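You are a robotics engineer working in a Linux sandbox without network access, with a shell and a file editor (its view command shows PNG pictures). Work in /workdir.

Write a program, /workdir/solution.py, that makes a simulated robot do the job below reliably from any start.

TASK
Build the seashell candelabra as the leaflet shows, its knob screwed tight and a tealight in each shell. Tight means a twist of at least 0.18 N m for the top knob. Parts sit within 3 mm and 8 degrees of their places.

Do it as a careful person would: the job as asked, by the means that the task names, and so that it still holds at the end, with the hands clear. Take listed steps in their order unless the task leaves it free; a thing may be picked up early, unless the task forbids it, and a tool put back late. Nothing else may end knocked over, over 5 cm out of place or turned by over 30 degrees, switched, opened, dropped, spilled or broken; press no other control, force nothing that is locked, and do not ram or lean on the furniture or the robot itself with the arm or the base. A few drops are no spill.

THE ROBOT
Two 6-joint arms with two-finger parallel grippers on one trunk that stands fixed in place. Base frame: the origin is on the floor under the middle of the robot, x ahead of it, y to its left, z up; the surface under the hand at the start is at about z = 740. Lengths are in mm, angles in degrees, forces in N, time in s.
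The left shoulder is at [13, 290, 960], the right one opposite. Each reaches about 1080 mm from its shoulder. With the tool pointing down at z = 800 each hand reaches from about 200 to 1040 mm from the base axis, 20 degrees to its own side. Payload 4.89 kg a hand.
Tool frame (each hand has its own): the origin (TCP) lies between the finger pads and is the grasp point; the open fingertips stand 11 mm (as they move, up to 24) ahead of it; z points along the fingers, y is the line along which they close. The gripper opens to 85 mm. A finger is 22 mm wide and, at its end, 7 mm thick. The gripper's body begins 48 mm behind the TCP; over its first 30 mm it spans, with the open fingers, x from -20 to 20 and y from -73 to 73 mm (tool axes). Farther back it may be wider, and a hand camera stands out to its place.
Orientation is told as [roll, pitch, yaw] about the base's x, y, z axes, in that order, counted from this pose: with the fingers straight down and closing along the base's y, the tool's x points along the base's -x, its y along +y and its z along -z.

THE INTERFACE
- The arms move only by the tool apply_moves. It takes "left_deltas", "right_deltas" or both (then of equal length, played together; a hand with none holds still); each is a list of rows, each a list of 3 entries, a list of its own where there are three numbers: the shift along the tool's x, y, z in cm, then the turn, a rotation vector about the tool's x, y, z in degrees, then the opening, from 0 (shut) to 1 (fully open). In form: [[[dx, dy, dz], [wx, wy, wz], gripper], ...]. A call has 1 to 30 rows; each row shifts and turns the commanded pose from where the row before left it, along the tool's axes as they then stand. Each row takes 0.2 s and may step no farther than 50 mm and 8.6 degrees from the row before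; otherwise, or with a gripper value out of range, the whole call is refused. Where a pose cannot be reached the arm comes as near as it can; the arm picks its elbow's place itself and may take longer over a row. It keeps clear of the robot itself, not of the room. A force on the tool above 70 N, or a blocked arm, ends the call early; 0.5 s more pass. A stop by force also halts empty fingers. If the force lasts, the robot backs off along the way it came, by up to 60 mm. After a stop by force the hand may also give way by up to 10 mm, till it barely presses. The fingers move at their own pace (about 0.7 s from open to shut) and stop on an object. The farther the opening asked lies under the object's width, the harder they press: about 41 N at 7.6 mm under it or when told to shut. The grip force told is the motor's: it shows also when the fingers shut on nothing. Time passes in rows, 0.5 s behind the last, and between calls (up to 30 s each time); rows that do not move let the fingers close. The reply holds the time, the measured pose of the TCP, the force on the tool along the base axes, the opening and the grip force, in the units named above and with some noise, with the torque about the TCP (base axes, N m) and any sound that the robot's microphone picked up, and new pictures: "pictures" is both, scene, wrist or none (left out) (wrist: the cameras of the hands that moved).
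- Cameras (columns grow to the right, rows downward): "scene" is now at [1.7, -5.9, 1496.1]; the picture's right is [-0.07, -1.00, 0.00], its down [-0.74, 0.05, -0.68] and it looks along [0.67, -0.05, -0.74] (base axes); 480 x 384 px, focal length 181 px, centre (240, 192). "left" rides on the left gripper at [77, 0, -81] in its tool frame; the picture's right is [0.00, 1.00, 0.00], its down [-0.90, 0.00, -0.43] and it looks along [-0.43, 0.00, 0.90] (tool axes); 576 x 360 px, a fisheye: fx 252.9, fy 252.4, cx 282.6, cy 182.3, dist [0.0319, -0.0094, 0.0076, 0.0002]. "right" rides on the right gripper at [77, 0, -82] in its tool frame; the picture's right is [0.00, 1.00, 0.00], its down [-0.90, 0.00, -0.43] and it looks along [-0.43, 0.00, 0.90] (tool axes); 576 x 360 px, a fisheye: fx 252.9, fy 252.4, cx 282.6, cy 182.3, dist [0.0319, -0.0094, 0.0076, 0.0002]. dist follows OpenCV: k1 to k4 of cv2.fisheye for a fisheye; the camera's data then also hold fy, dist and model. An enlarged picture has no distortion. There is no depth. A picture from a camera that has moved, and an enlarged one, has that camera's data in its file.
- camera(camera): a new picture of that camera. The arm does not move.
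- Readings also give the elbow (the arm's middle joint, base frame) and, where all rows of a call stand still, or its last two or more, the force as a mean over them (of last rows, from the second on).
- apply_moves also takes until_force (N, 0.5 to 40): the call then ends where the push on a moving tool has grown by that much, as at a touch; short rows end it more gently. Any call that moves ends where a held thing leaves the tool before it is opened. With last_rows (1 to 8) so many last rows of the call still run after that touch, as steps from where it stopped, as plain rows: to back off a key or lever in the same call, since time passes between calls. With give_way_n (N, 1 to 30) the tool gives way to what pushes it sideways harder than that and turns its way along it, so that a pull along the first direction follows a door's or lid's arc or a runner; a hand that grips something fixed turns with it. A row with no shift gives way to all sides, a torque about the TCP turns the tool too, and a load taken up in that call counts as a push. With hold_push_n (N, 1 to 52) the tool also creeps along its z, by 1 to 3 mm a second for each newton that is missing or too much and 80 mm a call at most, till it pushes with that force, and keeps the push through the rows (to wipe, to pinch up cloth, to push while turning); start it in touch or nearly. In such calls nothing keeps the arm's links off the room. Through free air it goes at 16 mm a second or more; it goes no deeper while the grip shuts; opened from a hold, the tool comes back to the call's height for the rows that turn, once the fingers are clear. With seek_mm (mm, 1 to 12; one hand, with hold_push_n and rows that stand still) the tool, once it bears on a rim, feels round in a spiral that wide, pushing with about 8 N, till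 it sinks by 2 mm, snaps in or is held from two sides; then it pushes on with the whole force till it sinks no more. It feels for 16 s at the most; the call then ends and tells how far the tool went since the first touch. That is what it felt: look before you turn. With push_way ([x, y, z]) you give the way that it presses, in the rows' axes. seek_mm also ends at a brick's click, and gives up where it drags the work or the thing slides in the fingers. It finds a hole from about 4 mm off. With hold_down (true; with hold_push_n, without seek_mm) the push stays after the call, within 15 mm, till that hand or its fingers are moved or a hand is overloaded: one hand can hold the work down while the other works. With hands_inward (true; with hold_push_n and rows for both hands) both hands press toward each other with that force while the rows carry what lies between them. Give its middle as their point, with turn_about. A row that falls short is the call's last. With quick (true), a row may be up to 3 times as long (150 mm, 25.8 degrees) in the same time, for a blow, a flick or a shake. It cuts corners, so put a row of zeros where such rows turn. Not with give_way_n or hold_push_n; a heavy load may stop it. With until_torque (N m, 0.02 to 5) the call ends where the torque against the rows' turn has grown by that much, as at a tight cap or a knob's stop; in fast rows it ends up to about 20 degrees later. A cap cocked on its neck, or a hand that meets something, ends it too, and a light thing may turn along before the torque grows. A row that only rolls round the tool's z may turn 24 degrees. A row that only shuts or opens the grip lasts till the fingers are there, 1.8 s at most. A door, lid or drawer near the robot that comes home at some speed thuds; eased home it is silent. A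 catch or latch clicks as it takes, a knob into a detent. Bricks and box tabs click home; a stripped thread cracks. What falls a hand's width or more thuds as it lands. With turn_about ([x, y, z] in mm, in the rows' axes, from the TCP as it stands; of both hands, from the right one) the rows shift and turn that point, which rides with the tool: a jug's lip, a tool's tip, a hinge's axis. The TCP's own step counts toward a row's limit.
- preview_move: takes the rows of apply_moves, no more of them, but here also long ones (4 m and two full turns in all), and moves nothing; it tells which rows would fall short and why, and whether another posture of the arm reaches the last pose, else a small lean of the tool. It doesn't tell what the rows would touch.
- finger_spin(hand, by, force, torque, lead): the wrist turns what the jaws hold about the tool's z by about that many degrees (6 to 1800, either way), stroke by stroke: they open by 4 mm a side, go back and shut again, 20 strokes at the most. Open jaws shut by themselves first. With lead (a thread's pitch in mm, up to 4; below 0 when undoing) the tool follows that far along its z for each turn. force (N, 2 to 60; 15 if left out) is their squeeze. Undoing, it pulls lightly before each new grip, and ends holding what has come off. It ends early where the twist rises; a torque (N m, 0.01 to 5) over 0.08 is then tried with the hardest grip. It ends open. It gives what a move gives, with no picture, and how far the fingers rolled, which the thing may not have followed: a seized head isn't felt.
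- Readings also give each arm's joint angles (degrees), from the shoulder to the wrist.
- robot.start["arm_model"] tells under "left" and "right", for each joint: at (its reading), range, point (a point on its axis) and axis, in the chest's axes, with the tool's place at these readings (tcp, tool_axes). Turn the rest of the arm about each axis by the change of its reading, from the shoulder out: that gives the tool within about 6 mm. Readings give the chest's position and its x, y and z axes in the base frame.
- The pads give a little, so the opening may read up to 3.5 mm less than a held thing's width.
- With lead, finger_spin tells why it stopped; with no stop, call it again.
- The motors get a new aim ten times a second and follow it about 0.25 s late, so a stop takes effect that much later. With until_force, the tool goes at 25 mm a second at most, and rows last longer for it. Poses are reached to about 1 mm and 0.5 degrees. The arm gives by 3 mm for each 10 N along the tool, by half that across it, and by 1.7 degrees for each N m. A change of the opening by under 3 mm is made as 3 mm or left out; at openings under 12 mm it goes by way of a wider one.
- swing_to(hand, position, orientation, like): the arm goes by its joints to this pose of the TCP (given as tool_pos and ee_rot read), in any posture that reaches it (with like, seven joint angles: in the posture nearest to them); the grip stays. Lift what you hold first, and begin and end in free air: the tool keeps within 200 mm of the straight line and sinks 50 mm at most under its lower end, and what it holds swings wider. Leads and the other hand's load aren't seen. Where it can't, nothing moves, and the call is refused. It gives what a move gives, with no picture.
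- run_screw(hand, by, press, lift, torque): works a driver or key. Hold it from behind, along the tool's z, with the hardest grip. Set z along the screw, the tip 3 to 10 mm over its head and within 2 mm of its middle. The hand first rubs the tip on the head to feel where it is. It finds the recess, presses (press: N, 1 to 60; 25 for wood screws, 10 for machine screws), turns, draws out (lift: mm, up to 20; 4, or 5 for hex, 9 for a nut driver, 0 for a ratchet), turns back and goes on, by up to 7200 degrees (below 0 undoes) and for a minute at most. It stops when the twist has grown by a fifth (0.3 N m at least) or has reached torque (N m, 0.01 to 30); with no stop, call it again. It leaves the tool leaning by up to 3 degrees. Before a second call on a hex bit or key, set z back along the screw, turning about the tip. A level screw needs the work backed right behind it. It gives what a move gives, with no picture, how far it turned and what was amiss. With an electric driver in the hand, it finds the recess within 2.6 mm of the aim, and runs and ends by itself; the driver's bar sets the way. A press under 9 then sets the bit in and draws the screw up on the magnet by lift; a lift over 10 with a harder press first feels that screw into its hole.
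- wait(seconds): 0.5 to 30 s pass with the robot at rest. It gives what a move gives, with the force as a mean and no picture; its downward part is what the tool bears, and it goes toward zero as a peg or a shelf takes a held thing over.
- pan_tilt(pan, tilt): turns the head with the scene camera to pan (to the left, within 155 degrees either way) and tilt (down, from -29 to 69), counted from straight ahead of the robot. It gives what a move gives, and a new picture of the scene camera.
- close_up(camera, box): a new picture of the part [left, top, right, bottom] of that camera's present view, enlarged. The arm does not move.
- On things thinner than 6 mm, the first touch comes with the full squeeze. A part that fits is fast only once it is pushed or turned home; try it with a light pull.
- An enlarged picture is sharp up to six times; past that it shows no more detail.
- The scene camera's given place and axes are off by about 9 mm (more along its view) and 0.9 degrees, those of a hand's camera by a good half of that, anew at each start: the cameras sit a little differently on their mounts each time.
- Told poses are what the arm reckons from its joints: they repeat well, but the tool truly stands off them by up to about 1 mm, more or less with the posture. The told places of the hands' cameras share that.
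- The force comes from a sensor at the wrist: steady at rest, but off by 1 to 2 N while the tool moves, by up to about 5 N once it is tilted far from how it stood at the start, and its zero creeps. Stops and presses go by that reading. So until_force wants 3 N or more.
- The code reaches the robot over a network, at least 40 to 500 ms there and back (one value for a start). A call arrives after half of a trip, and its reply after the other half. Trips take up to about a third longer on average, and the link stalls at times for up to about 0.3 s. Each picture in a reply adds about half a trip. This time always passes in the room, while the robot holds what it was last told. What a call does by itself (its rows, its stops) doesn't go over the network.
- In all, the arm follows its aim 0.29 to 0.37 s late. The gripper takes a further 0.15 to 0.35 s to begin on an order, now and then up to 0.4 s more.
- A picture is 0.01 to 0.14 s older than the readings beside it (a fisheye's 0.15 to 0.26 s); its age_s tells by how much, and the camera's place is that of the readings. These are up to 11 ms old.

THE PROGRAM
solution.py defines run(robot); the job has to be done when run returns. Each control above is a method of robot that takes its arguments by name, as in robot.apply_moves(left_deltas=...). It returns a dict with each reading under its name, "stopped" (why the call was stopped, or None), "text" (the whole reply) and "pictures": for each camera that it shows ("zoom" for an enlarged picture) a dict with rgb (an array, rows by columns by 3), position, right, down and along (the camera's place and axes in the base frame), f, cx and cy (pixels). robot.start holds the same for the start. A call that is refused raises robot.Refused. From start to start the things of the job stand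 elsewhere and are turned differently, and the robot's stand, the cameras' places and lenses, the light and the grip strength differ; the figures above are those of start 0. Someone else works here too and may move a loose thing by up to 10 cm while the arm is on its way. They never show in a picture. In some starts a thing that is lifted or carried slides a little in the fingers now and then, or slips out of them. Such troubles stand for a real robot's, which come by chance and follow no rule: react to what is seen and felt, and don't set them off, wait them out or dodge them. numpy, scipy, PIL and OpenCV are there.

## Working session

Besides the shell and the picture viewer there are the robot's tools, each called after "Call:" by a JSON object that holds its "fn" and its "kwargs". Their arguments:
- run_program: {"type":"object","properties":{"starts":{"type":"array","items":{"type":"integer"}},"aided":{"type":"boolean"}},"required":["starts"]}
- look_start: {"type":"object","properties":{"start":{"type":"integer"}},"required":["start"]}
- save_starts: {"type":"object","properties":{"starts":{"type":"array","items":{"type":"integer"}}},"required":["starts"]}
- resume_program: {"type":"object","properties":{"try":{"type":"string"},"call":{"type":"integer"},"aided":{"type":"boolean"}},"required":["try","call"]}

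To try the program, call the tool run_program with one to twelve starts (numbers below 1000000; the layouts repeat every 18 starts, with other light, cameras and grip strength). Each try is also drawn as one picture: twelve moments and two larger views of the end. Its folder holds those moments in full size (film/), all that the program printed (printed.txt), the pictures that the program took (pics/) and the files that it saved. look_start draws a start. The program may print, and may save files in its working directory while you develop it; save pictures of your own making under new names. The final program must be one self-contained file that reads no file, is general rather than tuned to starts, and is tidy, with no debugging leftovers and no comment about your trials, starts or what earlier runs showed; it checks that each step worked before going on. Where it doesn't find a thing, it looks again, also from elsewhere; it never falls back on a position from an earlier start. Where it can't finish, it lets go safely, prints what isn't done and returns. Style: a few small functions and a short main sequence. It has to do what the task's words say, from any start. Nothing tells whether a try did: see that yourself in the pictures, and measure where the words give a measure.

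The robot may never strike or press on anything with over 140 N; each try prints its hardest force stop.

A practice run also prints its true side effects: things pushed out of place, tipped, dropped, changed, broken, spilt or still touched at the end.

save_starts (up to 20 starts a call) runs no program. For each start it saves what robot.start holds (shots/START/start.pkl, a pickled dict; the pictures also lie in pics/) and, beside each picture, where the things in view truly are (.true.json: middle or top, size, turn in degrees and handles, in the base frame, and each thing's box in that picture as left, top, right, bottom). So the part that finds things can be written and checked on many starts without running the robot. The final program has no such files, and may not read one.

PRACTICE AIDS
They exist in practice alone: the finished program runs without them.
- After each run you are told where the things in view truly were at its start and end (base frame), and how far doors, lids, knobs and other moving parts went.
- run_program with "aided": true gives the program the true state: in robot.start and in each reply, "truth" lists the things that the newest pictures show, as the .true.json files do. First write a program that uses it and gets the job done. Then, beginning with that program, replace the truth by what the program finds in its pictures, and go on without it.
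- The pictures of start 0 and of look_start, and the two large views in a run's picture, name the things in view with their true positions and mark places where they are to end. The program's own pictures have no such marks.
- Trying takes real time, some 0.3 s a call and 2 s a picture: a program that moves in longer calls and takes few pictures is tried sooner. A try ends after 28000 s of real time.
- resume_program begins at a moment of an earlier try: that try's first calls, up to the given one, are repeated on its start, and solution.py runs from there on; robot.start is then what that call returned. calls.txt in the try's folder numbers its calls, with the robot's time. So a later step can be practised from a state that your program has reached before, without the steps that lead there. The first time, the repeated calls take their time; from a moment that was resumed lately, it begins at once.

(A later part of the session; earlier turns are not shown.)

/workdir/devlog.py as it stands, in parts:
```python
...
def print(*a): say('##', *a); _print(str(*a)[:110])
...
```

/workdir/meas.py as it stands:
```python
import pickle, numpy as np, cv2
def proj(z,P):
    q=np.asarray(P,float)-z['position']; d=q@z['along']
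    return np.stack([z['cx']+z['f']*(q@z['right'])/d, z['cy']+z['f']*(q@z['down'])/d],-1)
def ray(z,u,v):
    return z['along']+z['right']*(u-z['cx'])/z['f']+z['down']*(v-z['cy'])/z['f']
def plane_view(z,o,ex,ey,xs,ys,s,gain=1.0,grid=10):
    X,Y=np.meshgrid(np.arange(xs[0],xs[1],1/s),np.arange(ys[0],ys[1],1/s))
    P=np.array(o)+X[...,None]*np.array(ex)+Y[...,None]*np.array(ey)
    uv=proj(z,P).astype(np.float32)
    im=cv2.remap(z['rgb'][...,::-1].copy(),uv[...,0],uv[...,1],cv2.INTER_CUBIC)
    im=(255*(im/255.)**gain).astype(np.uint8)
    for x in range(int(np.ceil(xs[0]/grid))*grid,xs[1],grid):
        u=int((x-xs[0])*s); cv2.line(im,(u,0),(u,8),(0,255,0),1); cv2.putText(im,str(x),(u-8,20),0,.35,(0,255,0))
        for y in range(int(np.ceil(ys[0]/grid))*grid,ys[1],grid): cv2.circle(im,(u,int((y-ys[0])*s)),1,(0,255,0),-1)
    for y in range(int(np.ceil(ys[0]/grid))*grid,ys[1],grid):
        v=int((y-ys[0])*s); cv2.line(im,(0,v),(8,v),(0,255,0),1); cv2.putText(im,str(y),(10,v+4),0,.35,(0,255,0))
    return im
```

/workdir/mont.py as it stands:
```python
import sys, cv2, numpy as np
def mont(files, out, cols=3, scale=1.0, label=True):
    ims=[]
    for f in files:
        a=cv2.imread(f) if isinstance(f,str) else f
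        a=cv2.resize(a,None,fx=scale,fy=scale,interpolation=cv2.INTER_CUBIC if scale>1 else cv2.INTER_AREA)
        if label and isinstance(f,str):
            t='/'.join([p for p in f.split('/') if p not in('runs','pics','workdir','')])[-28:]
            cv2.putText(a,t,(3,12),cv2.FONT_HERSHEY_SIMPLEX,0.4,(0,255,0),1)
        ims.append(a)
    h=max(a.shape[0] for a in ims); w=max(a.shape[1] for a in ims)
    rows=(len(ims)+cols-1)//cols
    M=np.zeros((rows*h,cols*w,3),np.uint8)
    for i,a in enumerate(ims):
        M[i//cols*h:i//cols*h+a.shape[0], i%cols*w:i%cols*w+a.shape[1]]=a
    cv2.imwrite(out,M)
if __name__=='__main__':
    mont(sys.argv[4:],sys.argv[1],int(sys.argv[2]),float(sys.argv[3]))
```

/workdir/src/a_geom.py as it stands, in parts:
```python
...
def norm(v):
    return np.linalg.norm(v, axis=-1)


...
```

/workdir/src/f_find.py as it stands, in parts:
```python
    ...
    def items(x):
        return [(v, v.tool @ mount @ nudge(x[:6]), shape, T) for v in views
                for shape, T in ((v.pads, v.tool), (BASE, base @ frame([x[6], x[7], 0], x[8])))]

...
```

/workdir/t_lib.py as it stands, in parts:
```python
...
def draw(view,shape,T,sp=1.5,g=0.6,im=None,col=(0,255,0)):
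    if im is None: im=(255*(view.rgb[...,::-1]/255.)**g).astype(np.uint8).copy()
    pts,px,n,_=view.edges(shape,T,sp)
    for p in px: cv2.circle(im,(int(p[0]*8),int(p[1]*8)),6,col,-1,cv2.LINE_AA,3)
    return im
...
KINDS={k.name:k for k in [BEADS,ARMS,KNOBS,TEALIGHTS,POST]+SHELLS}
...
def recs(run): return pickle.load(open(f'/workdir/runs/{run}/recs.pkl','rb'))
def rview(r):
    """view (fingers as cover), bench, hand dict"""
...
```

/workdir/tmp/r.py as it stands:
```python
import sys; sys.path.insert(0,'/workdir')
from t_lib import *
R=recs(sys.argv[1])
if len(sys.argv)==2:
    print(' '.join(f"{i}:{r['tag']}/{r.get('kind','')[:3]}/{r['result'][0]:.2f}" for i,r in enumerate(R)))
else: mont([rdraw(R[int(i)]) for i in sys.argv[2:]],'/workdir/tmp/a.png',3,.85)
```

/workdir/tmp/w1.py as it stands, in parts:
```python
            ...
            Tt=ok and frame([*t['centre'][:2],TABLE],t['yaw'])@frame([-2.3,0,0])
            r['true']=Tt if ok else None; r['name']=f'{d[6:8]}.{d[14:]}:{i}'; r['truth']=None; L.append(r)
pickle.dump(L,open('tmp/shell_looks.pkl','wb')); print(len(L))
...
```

View /workdir/runs/020_start210/film.png

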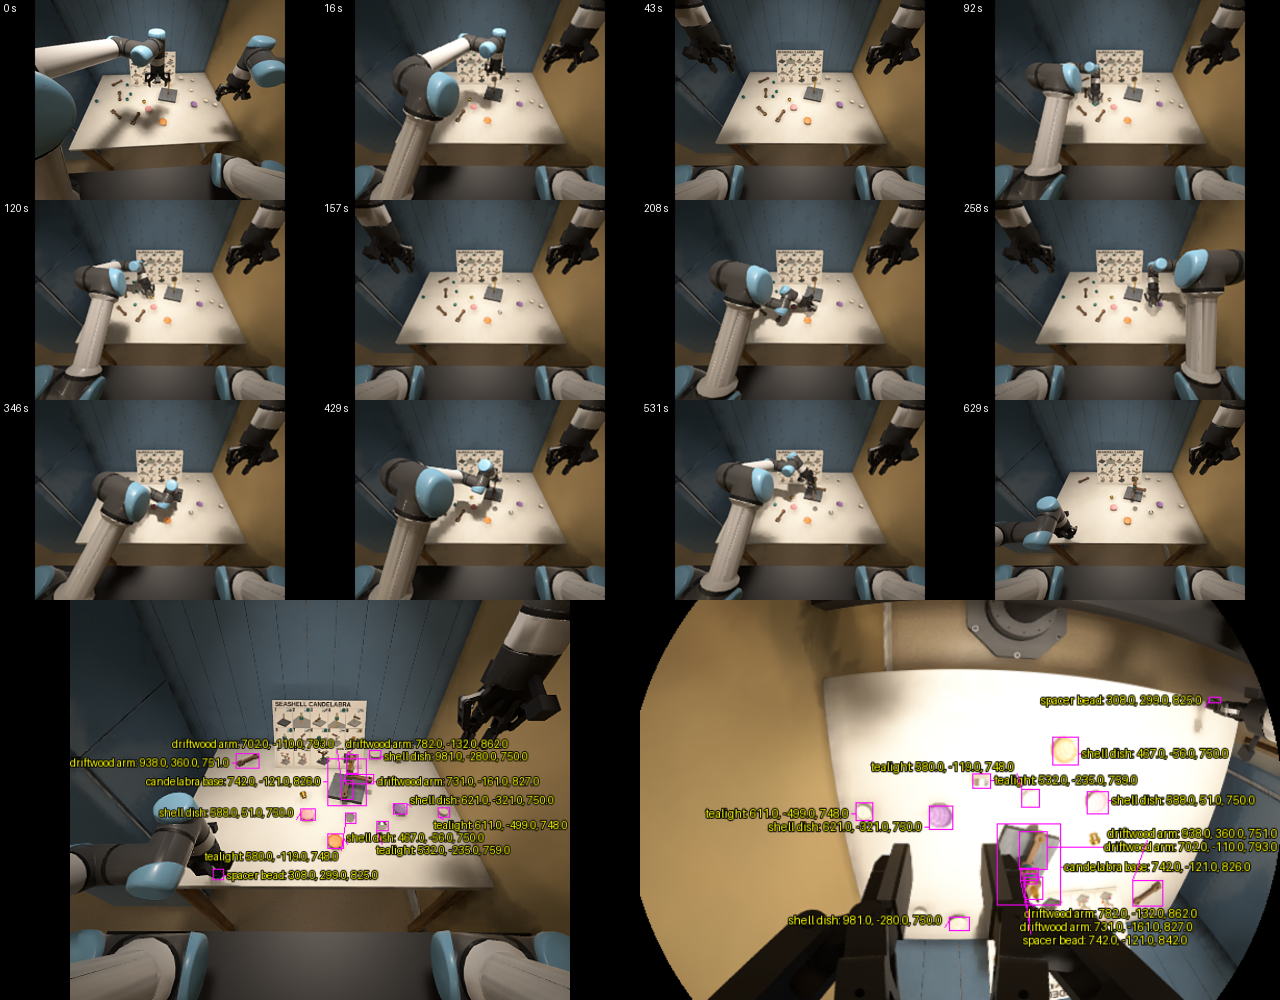

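```bash
cd /workdir && cp solution.py tmp/solution_020.py && cat > solution.py <<'E'
def run(robot):
    s = robot.start
    print({k: v for k, v in s.items() if k.startswith('left') or k in ('stopped','time_s')}); print(s.get('text','')[:700])
E
```

```text
(no output)
```

Call:
{"fn": "resume_program", "kwargs": {"try": "020_start210", "call": 259, "aided": true}}

```text
start 210: the program ran to its end; ended at 601 s after 0 calls; force stops 0; side effects: cd bead2 is still touched; picture: runs/021_start210/film.png
truly, at the start (base frame, mm): candelabra base middle [742.0, -121.0, 826.0], turned 164.0 degrees; spacer bead middle [701.0, 488.0, 750.0], turned -11.0 degrees; driftwood arm middle [514.0, 145.0, 751.0], turned -23.0 degrees; shell dish middle [621.0, -321.0, 750.0], turned 82.0 degrees; tealight middle [611.0, -499.0, 748.0], turned -65.0 degrees; spacer bead middle [771.0, 212.0, 750.0], turned 179.0 degrees; driftwood arm middle [557.0, 298.0, 751.0], turned -134.0 degrees; shell dish middle [467.0, -56.0, 750.0], turned -55.0 degrees; tealight middle [659.0, -436.0, 748.0], turned -94.0 degrees; spacer bead middle [709.0, 235.0, 750.0], turned 155.0 degrees; driftwood arm middle [755.0, 307.0, 751.0], turned -168.0 degrees; shell dish middle [588.0, 51.0, 750.0], turned 113.0 degrees; tealight middle [797.0, -342.0, 748.0], turned -145.0 degrees; spacer bead middle [900.0, 258.0, 750.0], turned 163.0 degrees; driftwood arm middle [938.0, 360.0, 751.0], turned -49.0 degrees; shell dish middle [981.0, -280.0, 750.0], turned -80.0 degrees
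truly, at the end (base frame, mm): candelabra base middle [742.0, -121.0, 826.0], turned 164.0 degrees; spacer bead middle [742.0, -121.0, 807.0], turned -50.0 degrees; driftwood arm middle [782.0, -132.0, 862.0], turned -16.0 degrees; shell dish middle [621.0, -321.0, 750.0], turned 82.0 degrees; tealight middle [611.0, -499.0, 748.0], turned -65.0 degrees; spacer bead middle [742.0, -121.0, 772.0], turned 179.0 degrees; driftwood arm middle [731.0, -161.0, 827.0], turned -106.0 degrees; shell dish middle [467.0, -56.0, 750.0], turned -55.0 degrees; tealight middle [532.0, -235.0, 759.0], turned -89.0 degrees; spacer bead middle [430.0, 270.0, 825.0], turned 91.0 degrees; driftwood arm middle [702.0, -110.0, 793.0], turned 165.0 degrees; shell dish middle [588.0, 51.0, 750.0], turned 113.0 degrees; tealight middle [580.0, -119.0, 748.0], turned 57.0 degrees; spacer bead middle [742.0, -121.0, 842.0], turned 88.0 degrees; driftwood arm middle [938.0, 360.0, 751.0], turned -49.0 degrees; shell dish middle [981.0, -280.0, 750.0], turned -80.0 degrees
{'stopped': None, 'time_s': 601.4, 'left_tool_pos': [434.1, 270.1, 839.9], 'left_ee_rot': [-0.5, 0.1, -178.3], 'left_force': [0.4, 0.1, -0.1], 'left_mean force': [0.31, 0.24, -0.1], 'left_moment': [0.01, 0.05, 0.02], 'left_opening': 28.8, 'left_finger_force': 48.1, 'left_joint angles': [2.8, 4.2, 0.0, 136.2, 140.4, 90.5, -175.6], 'left_elbow': [90.1, 412.0, 1383.9], "left joints allow a turn about the tool's z of": [0.0, -350.0]}
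time_s: 601.4
left_tool_pos: [434.1, 270.1, 839.9]
left_ee_rot: [-0.5, 0.1, -178.3]
left_force: [0.4, 0.1, -0.1]
left_mean force: [0.31, 0.24, -0.1]
left_moment: [0.01, 0.05, 0.02]
left_opening: 28.8
left_finger_force: 48.1
left_joint angles: [2.8, 4.2, 0.0, 136.2, 140.4, 90.5, -175.6]
left_elbow: [90.1, 412.0, 1383.9]
right_tool_pos: [401.7, -302.5, 1231.4]
right_ee_rot: [0.3, 0.2, 0.1]
right_force: [0.5, 0.1, -0.5]
right_mean force: [0.25, 0.18, -0.27]
right_moment: [0.02, 0.06, -0.01]
right_opening: 31.7
right_finger_force: 0.0
right_joint angles: [-3.0, -19.2, 0.0, 92.5, 73.1, 89.7, -3.1]
right_elbow: [-78.9, -406.0, 1360.9]
left joints allow a turn about the tool's z of: [0.0, -350.0]
c
```

```bash
cd /workdir && cat > solution.py <<'E'
def run(robot):
    s = robot.start
    print(s.get('text','')[700:])
    for rows in ([[[0,0,0],[0,0,0],0]]*2, [[[0,0,-1],[0,0,-8],0]]*3):
        r = robot.apply_moves(left_deltas=rows); print(r['left_tool_pos'], r['left_ee_rot'], r['text'][700:])
E
```

```text
(no output)
```

Call:
{"fn": "resume_program", "kwargs": {"try": "020_start210", "call": 259}}

```text
start 210: the program ran to its end; ended at 604 s after 2 calls; force stops 0; side effects: cd bead2 is still touched; picture: runs/022_start210/film.png
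truly, at the start (base frame, mm): candelabra base middle [742.0, -121.0, 826.0], turned 164.0 degrees; spacer bead middle [701.0, 488.0, 750.0], turned -11.0 degrees; driftwood arm middle [514.0, 145.0, 751.0], turned -23.0 degrees; shell dish middle [621.0, -321.0, 750.0], turned 82.0 degrees; tealight middle [611.0, -499.0, 748.0], turned -65.0 degrees; spacer bead middle [771.0, 212.0, 750.0], turned 179.0 degrees; driftwood arm middle [557.0, 298.0, 751.0], turned -134.0 degrees; shell dish middle [467.0, -56.0, 750.0], turned -55.0 degrees; tealight middle [659.0, -436.0, 748.0], turned -94.0 degrees; spacer bead middle [709.0, 235.0, 750.0], turned 155.0 degrees; driftwood arm middle [755.0, 307.0, 751.0], turned -168.0 degrees; shell dish middle [588.0, 51.0, 750.0], turned 113.0 degrees; tealight middle [797.0, -342.0, 748.0], turned -145.0 degrees; spacer bead middle [900.0, 258.0, 750.0], turned 163.0 degrees; driftwood arm middle [938.0, 360.0, 751.0], turned -49.0 degrees; shell dish middle [981.0, -280.0, 750.0], turned -80.0 degrees
truly, at the end (base frame, mm): candelabra base middle [742.0, -121.0, 826.0], turned 164.0 degrees; driftwood arm middle [782.0, -132.0, 862.0], turned -16.0 degrees; shell dish middle [621.0, -321.0, 750.0], turned 82.0 degrees; tealight middle [611.0, -499.0, 748.0], turned -65.0 degrees; driftwood arm middle [731.0, -161.0, 827.0], turned -106.0 degrees; shell dish middle [467.0, -56.0, 750.0], turned -55.0 degrees; tealight middle [532.0, -235.0, 759.0], turned -89.0 degrees; spacer bead middle [431.0, 269.0, 855.0], turned 116.0 degrees; driftwood arm middle [702.0, -110.0, 793.0], turned 165.0 degrees; shell dish middle [588.0, 51.0, 750.0], turned 113.0 degrees; tealight middle [580.0, -119.0, 748.0], turned 57.0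 degrees; spacer bead middle [742.0, -121.0, 842.0], turned 88.0 degrees; driftwood arm middle [938.0, 360.0, 751.0], turned -49.0 degrees; shell dish middle [981.0, -280.0, 750.0], turned -80.0 degrees; tealight middle [942.0, -390.0, 748.0], turned -70.0 degrees; top knob middle [696.0, 72.0, 754.0], turned -29.0 degrees
hest position: [0.2, 0.1, 960.1]
chest axes: [[1.0, 0.0, 0.0], [0.0, 1.0, 0.0], [0.0, 0.0, 1.0]]
head pan, tilt: [0.0, 48.0]
[434.1, 270.0, 839.9] [-0.5, 0.1, -178.3] hest position: [0.2, 0.1, 960.1]
chest axes: [[1.0, 0.0, 0.0], [0.0, 1.0, 0.0], [0.0, 0.0, 1.0]]
head pan, tilt: [0.0, 48.0]
[434.3, 270.2, 870.0] [-0.5, 0.2, -154.1] 0, 0.0], [0.0, 0.0, 1.0]]
head pan, tilt: [0.0, 48.0]
```

```bash
cd /workdir && cp tmp/solution_020.py solution.py; python3 tmp/r.py 020_start207 | tr ' ' '\n' | grep kno | tr '\n' ' '; python3 - <<'E'
from mont import mont
import cv2
mont([cv2.imread(f'/workdir/runs/020_start207/film/{n}') for n in ('02_82s.png','03_123s.png','04_179s.png','05_248s.png')],'/workdir/tmp/a.png',2,1.4)
E
```

```text
4:locate/kno/0.77 
```

View /workdir/tmp/a.png

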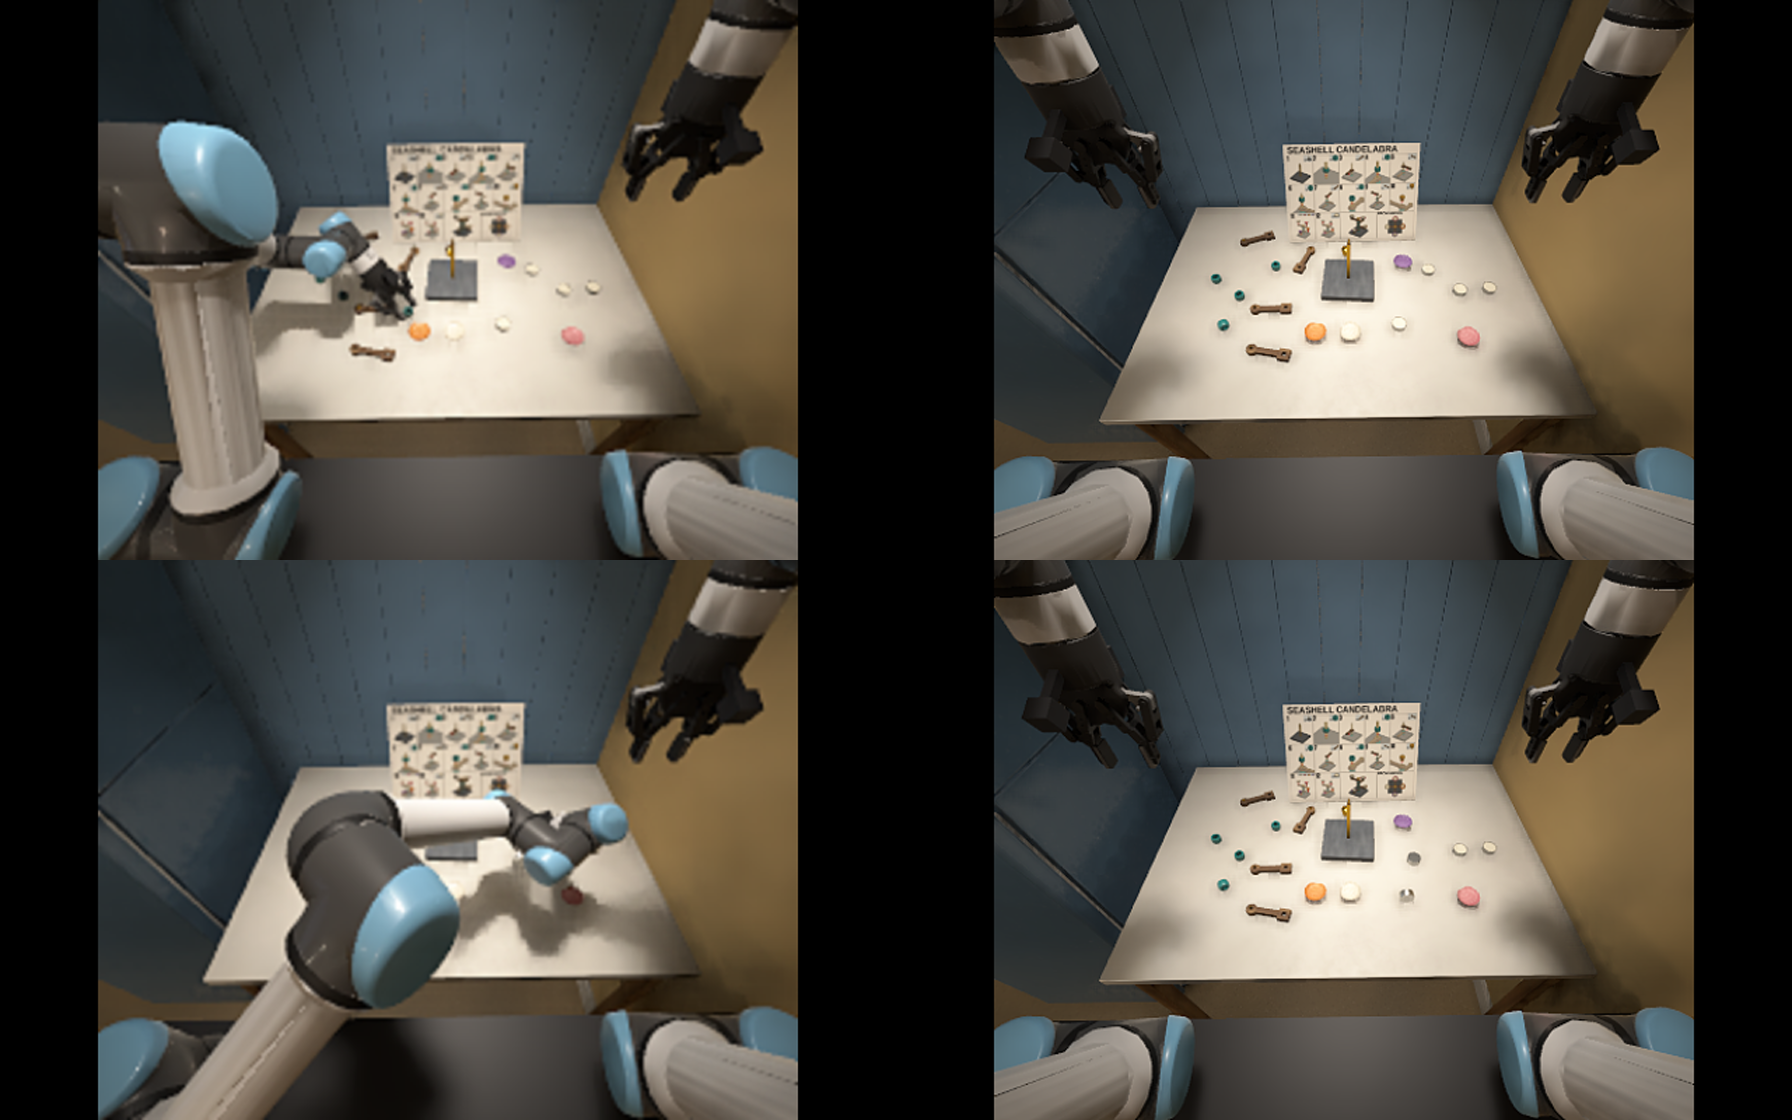

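```bash
cd /workdir && cat > tmp/f2.py <<'E'
import sys; sys.path.insert(0,'/workdir')
from t_lib import *
L=[]
for d in sorted(glob.glob('runs/020_start*')):
    R=recs(d[5:]); last=None
    for i,r in enumerate(R):
        if r['tag']=='locate' and r['reach']==12 and r['kind'][:4] in('teal','knob','bead'):
            if last is not None and last['pic'] is r['pic']: last['res'].append((r['kind'],*r['result'])); continue
            ts=[t for t in r['truth'] if r['kind'][:4] in t['name']]
            t=min(ts,key=lambda t:norm(np.array(t['centre'])-r['T'][:3,3])) if ts else None
            r['true']=t if t and norm(np.array(t['centre'][:2])-r['T'][:2,3])<25 else None
            r['name']=f'{d[14:]}:{i}'; r['res']=[(r['kind'],*r['result'])]; r['truth']=None; L.append(r); last=r
pickle.dump(L,open('tmp/fall_looks.pkl','wb'))
for r in L:
    if len(r['res'])>1 and (r['kind'][:4]!='bead' or (r['true'] or {}).get('tilt',0)>5): print(r['name'],r['kind'][:4],r['true'] and r['true']['tilt'],' '.join(f'{s:.2f}' for _,s,_ in r['res']),end=' | ')
print(); print('upright beads',[tuple(round(float(s),2) for _,s,_ in r['res']) for r in L if len(r['res'])>1 and r['kind'][:4]=='bead' and (r['true'] or {}).get('tilt',9)<5])
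ims=[]
sel=[r for r in L if r['kind'][:4]=='teal' and r['true'] and len(r['res'])>1]
sel=[r for r in sel if r['true']['tilt']<5][:4]+[r for r in sel if r['true']['tilt']>170][:4]+[r for r in sel if 80<r['true']['tilt']<100][:4]+[r for r in L if r['name'][:3]=='204' and r['kind'][:4]=='knob' and len(r['res'])>1][:8]
for r in sel:
    v,b,h=rview(r); k,s,T=max(r['res'],key=lambda x:x[1]); im=draw(v,KINDS[k].shape,T,3,.8); cv2.putText(im,f"{r['name']} {k}",(4,40),0,1.3,(0,0,255),3); ims.append(im)
mont(ims,'tmp/a.png',4,.55)
E
python3 tmp/f2.py
```

```text
201:37 bead 90 0.55 0.78 | 201:39 bead 90 0.65 0.82 | 201:51 knob None 0.59 0.52 0.42 0.46 0.39 | 201:56 knob None 0.75 0.86 0.50 0.49 0.51 | 201:61 knob None 0.90 0.70 0.68 0.62 0.50 | 201:93 teal 180 0.61 0.44 0.67 | 201:96 teal 90 0.41 0.79 0.46 | 201:99 teal 0 0.67 0.35 0.55 | 201:105 teal 0 0.81 0.44 0.79 | 201:111 teal None 0.70 0.55 0.75 | 201:114 teal None 0.75 0.38 0.80 | 201:117 teal None 0.33 0.68 0.39 | 201:120 teal None 0.40 0.66 0.42 | 201:123 teal None 0.46 0.83 0.48 | 201:126 teal None 0.81 0.52 0.76 | 201:133 teal 0 0.81 0.42 0.78 | 204:46 knob None 0.50 0.50 0.43 0.44 0.38 | 204:51 knob None 0.64 0.43 0.53 0.53 0.43 | 204:56 knob None 0.54 0.51 0.45 0.46 0.40 | 204:61 knob None 0.58 0.46 0.36 0.31 0.31 | 204:67 knob None 0.57 0.52 0.43 0.45 0.39 | 204:72 knob None 0.62 0.40 0.54 0.54 0.45 | 204:77 knob None 0.57 0.65 0.38 0.38 0.33 | 204:82 knob None 0.72 0.78 0.52 0.60 0.57 | 204:87 knob None 0.76 0.85 0.55 0.48 0.52 | 204:92 knob None 0.92 0.65 0.67 0.64 0.50 | 204:120 teal None 0.58 0.44 0.63 | 204:123 teal 90 0.45 0.86 0.54 | 204:126 teal 90 0.45 0.86 0.53 | 204:129 teal 0 0.82 0.42 0.78 | 204:135 teal None 0.14 0.18 0.18 | 204:139 teal 90 0.36 0.66 0.43 | 204:142 teal 90 0.46 0.84 0.44 | 204:145 teal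 0 0.82 0.41 0.79 | 204:151 teal 0 0.80 0.53 0.80 | 204:154 teal 0 0.75 0.41 0.82 | 204:157 teal 90 0.38 0.72 0.34 | 204:160 teal 90 0.43 0.84 0.49 | 204:163 teal 0 0.82 0.38 0.80 | 204:169 teal None 0.74 0.67 0.74 | 207:10 bead 90 0.64 0.82 | 210:36 bead 90 0.53 0.79 | 214:49 knob None 0.47 0.54 0.38 0.39 0.31 | 214:55 knob None 0.57 0.53 0.46 0.45 0.42 | 214:60 knob None 0.73 0.78 0.59 0.60 0.64 | 214:65 knob None 0.75 0.82 0.51 0.49 0.51 | 214:70 knob None 0.92 0.65 0.69 0.65 0.50 | 214:98 teal None 0.62 0.48 0.63 | 214:101 teal 90 0.48 0.83 0.49 | 214:104 teal 0 0.81 0.38 0.79 | 214:110 teal 90 0.41 0.70 0.38 | 214:113 teal 90 0.43 0.80 0.45 | 214:116 teal 0 0.83 0.39 0.79 | 214:122 teal 0 0.82 0.40 0.80 | 214:128 teal 0 0.85 0.54 0.85 | 
upright beads [(0.78, 0.62), (0.81, 0.61), (0.71, 0.54), (0.91, 0.57), (0.8, 0.59), (0.86, 0.63), (0.86, 0.63), (0.91, 0.61), (0.8, 0.62), (0.75, 0.58), (0.78, 0.62)]
```

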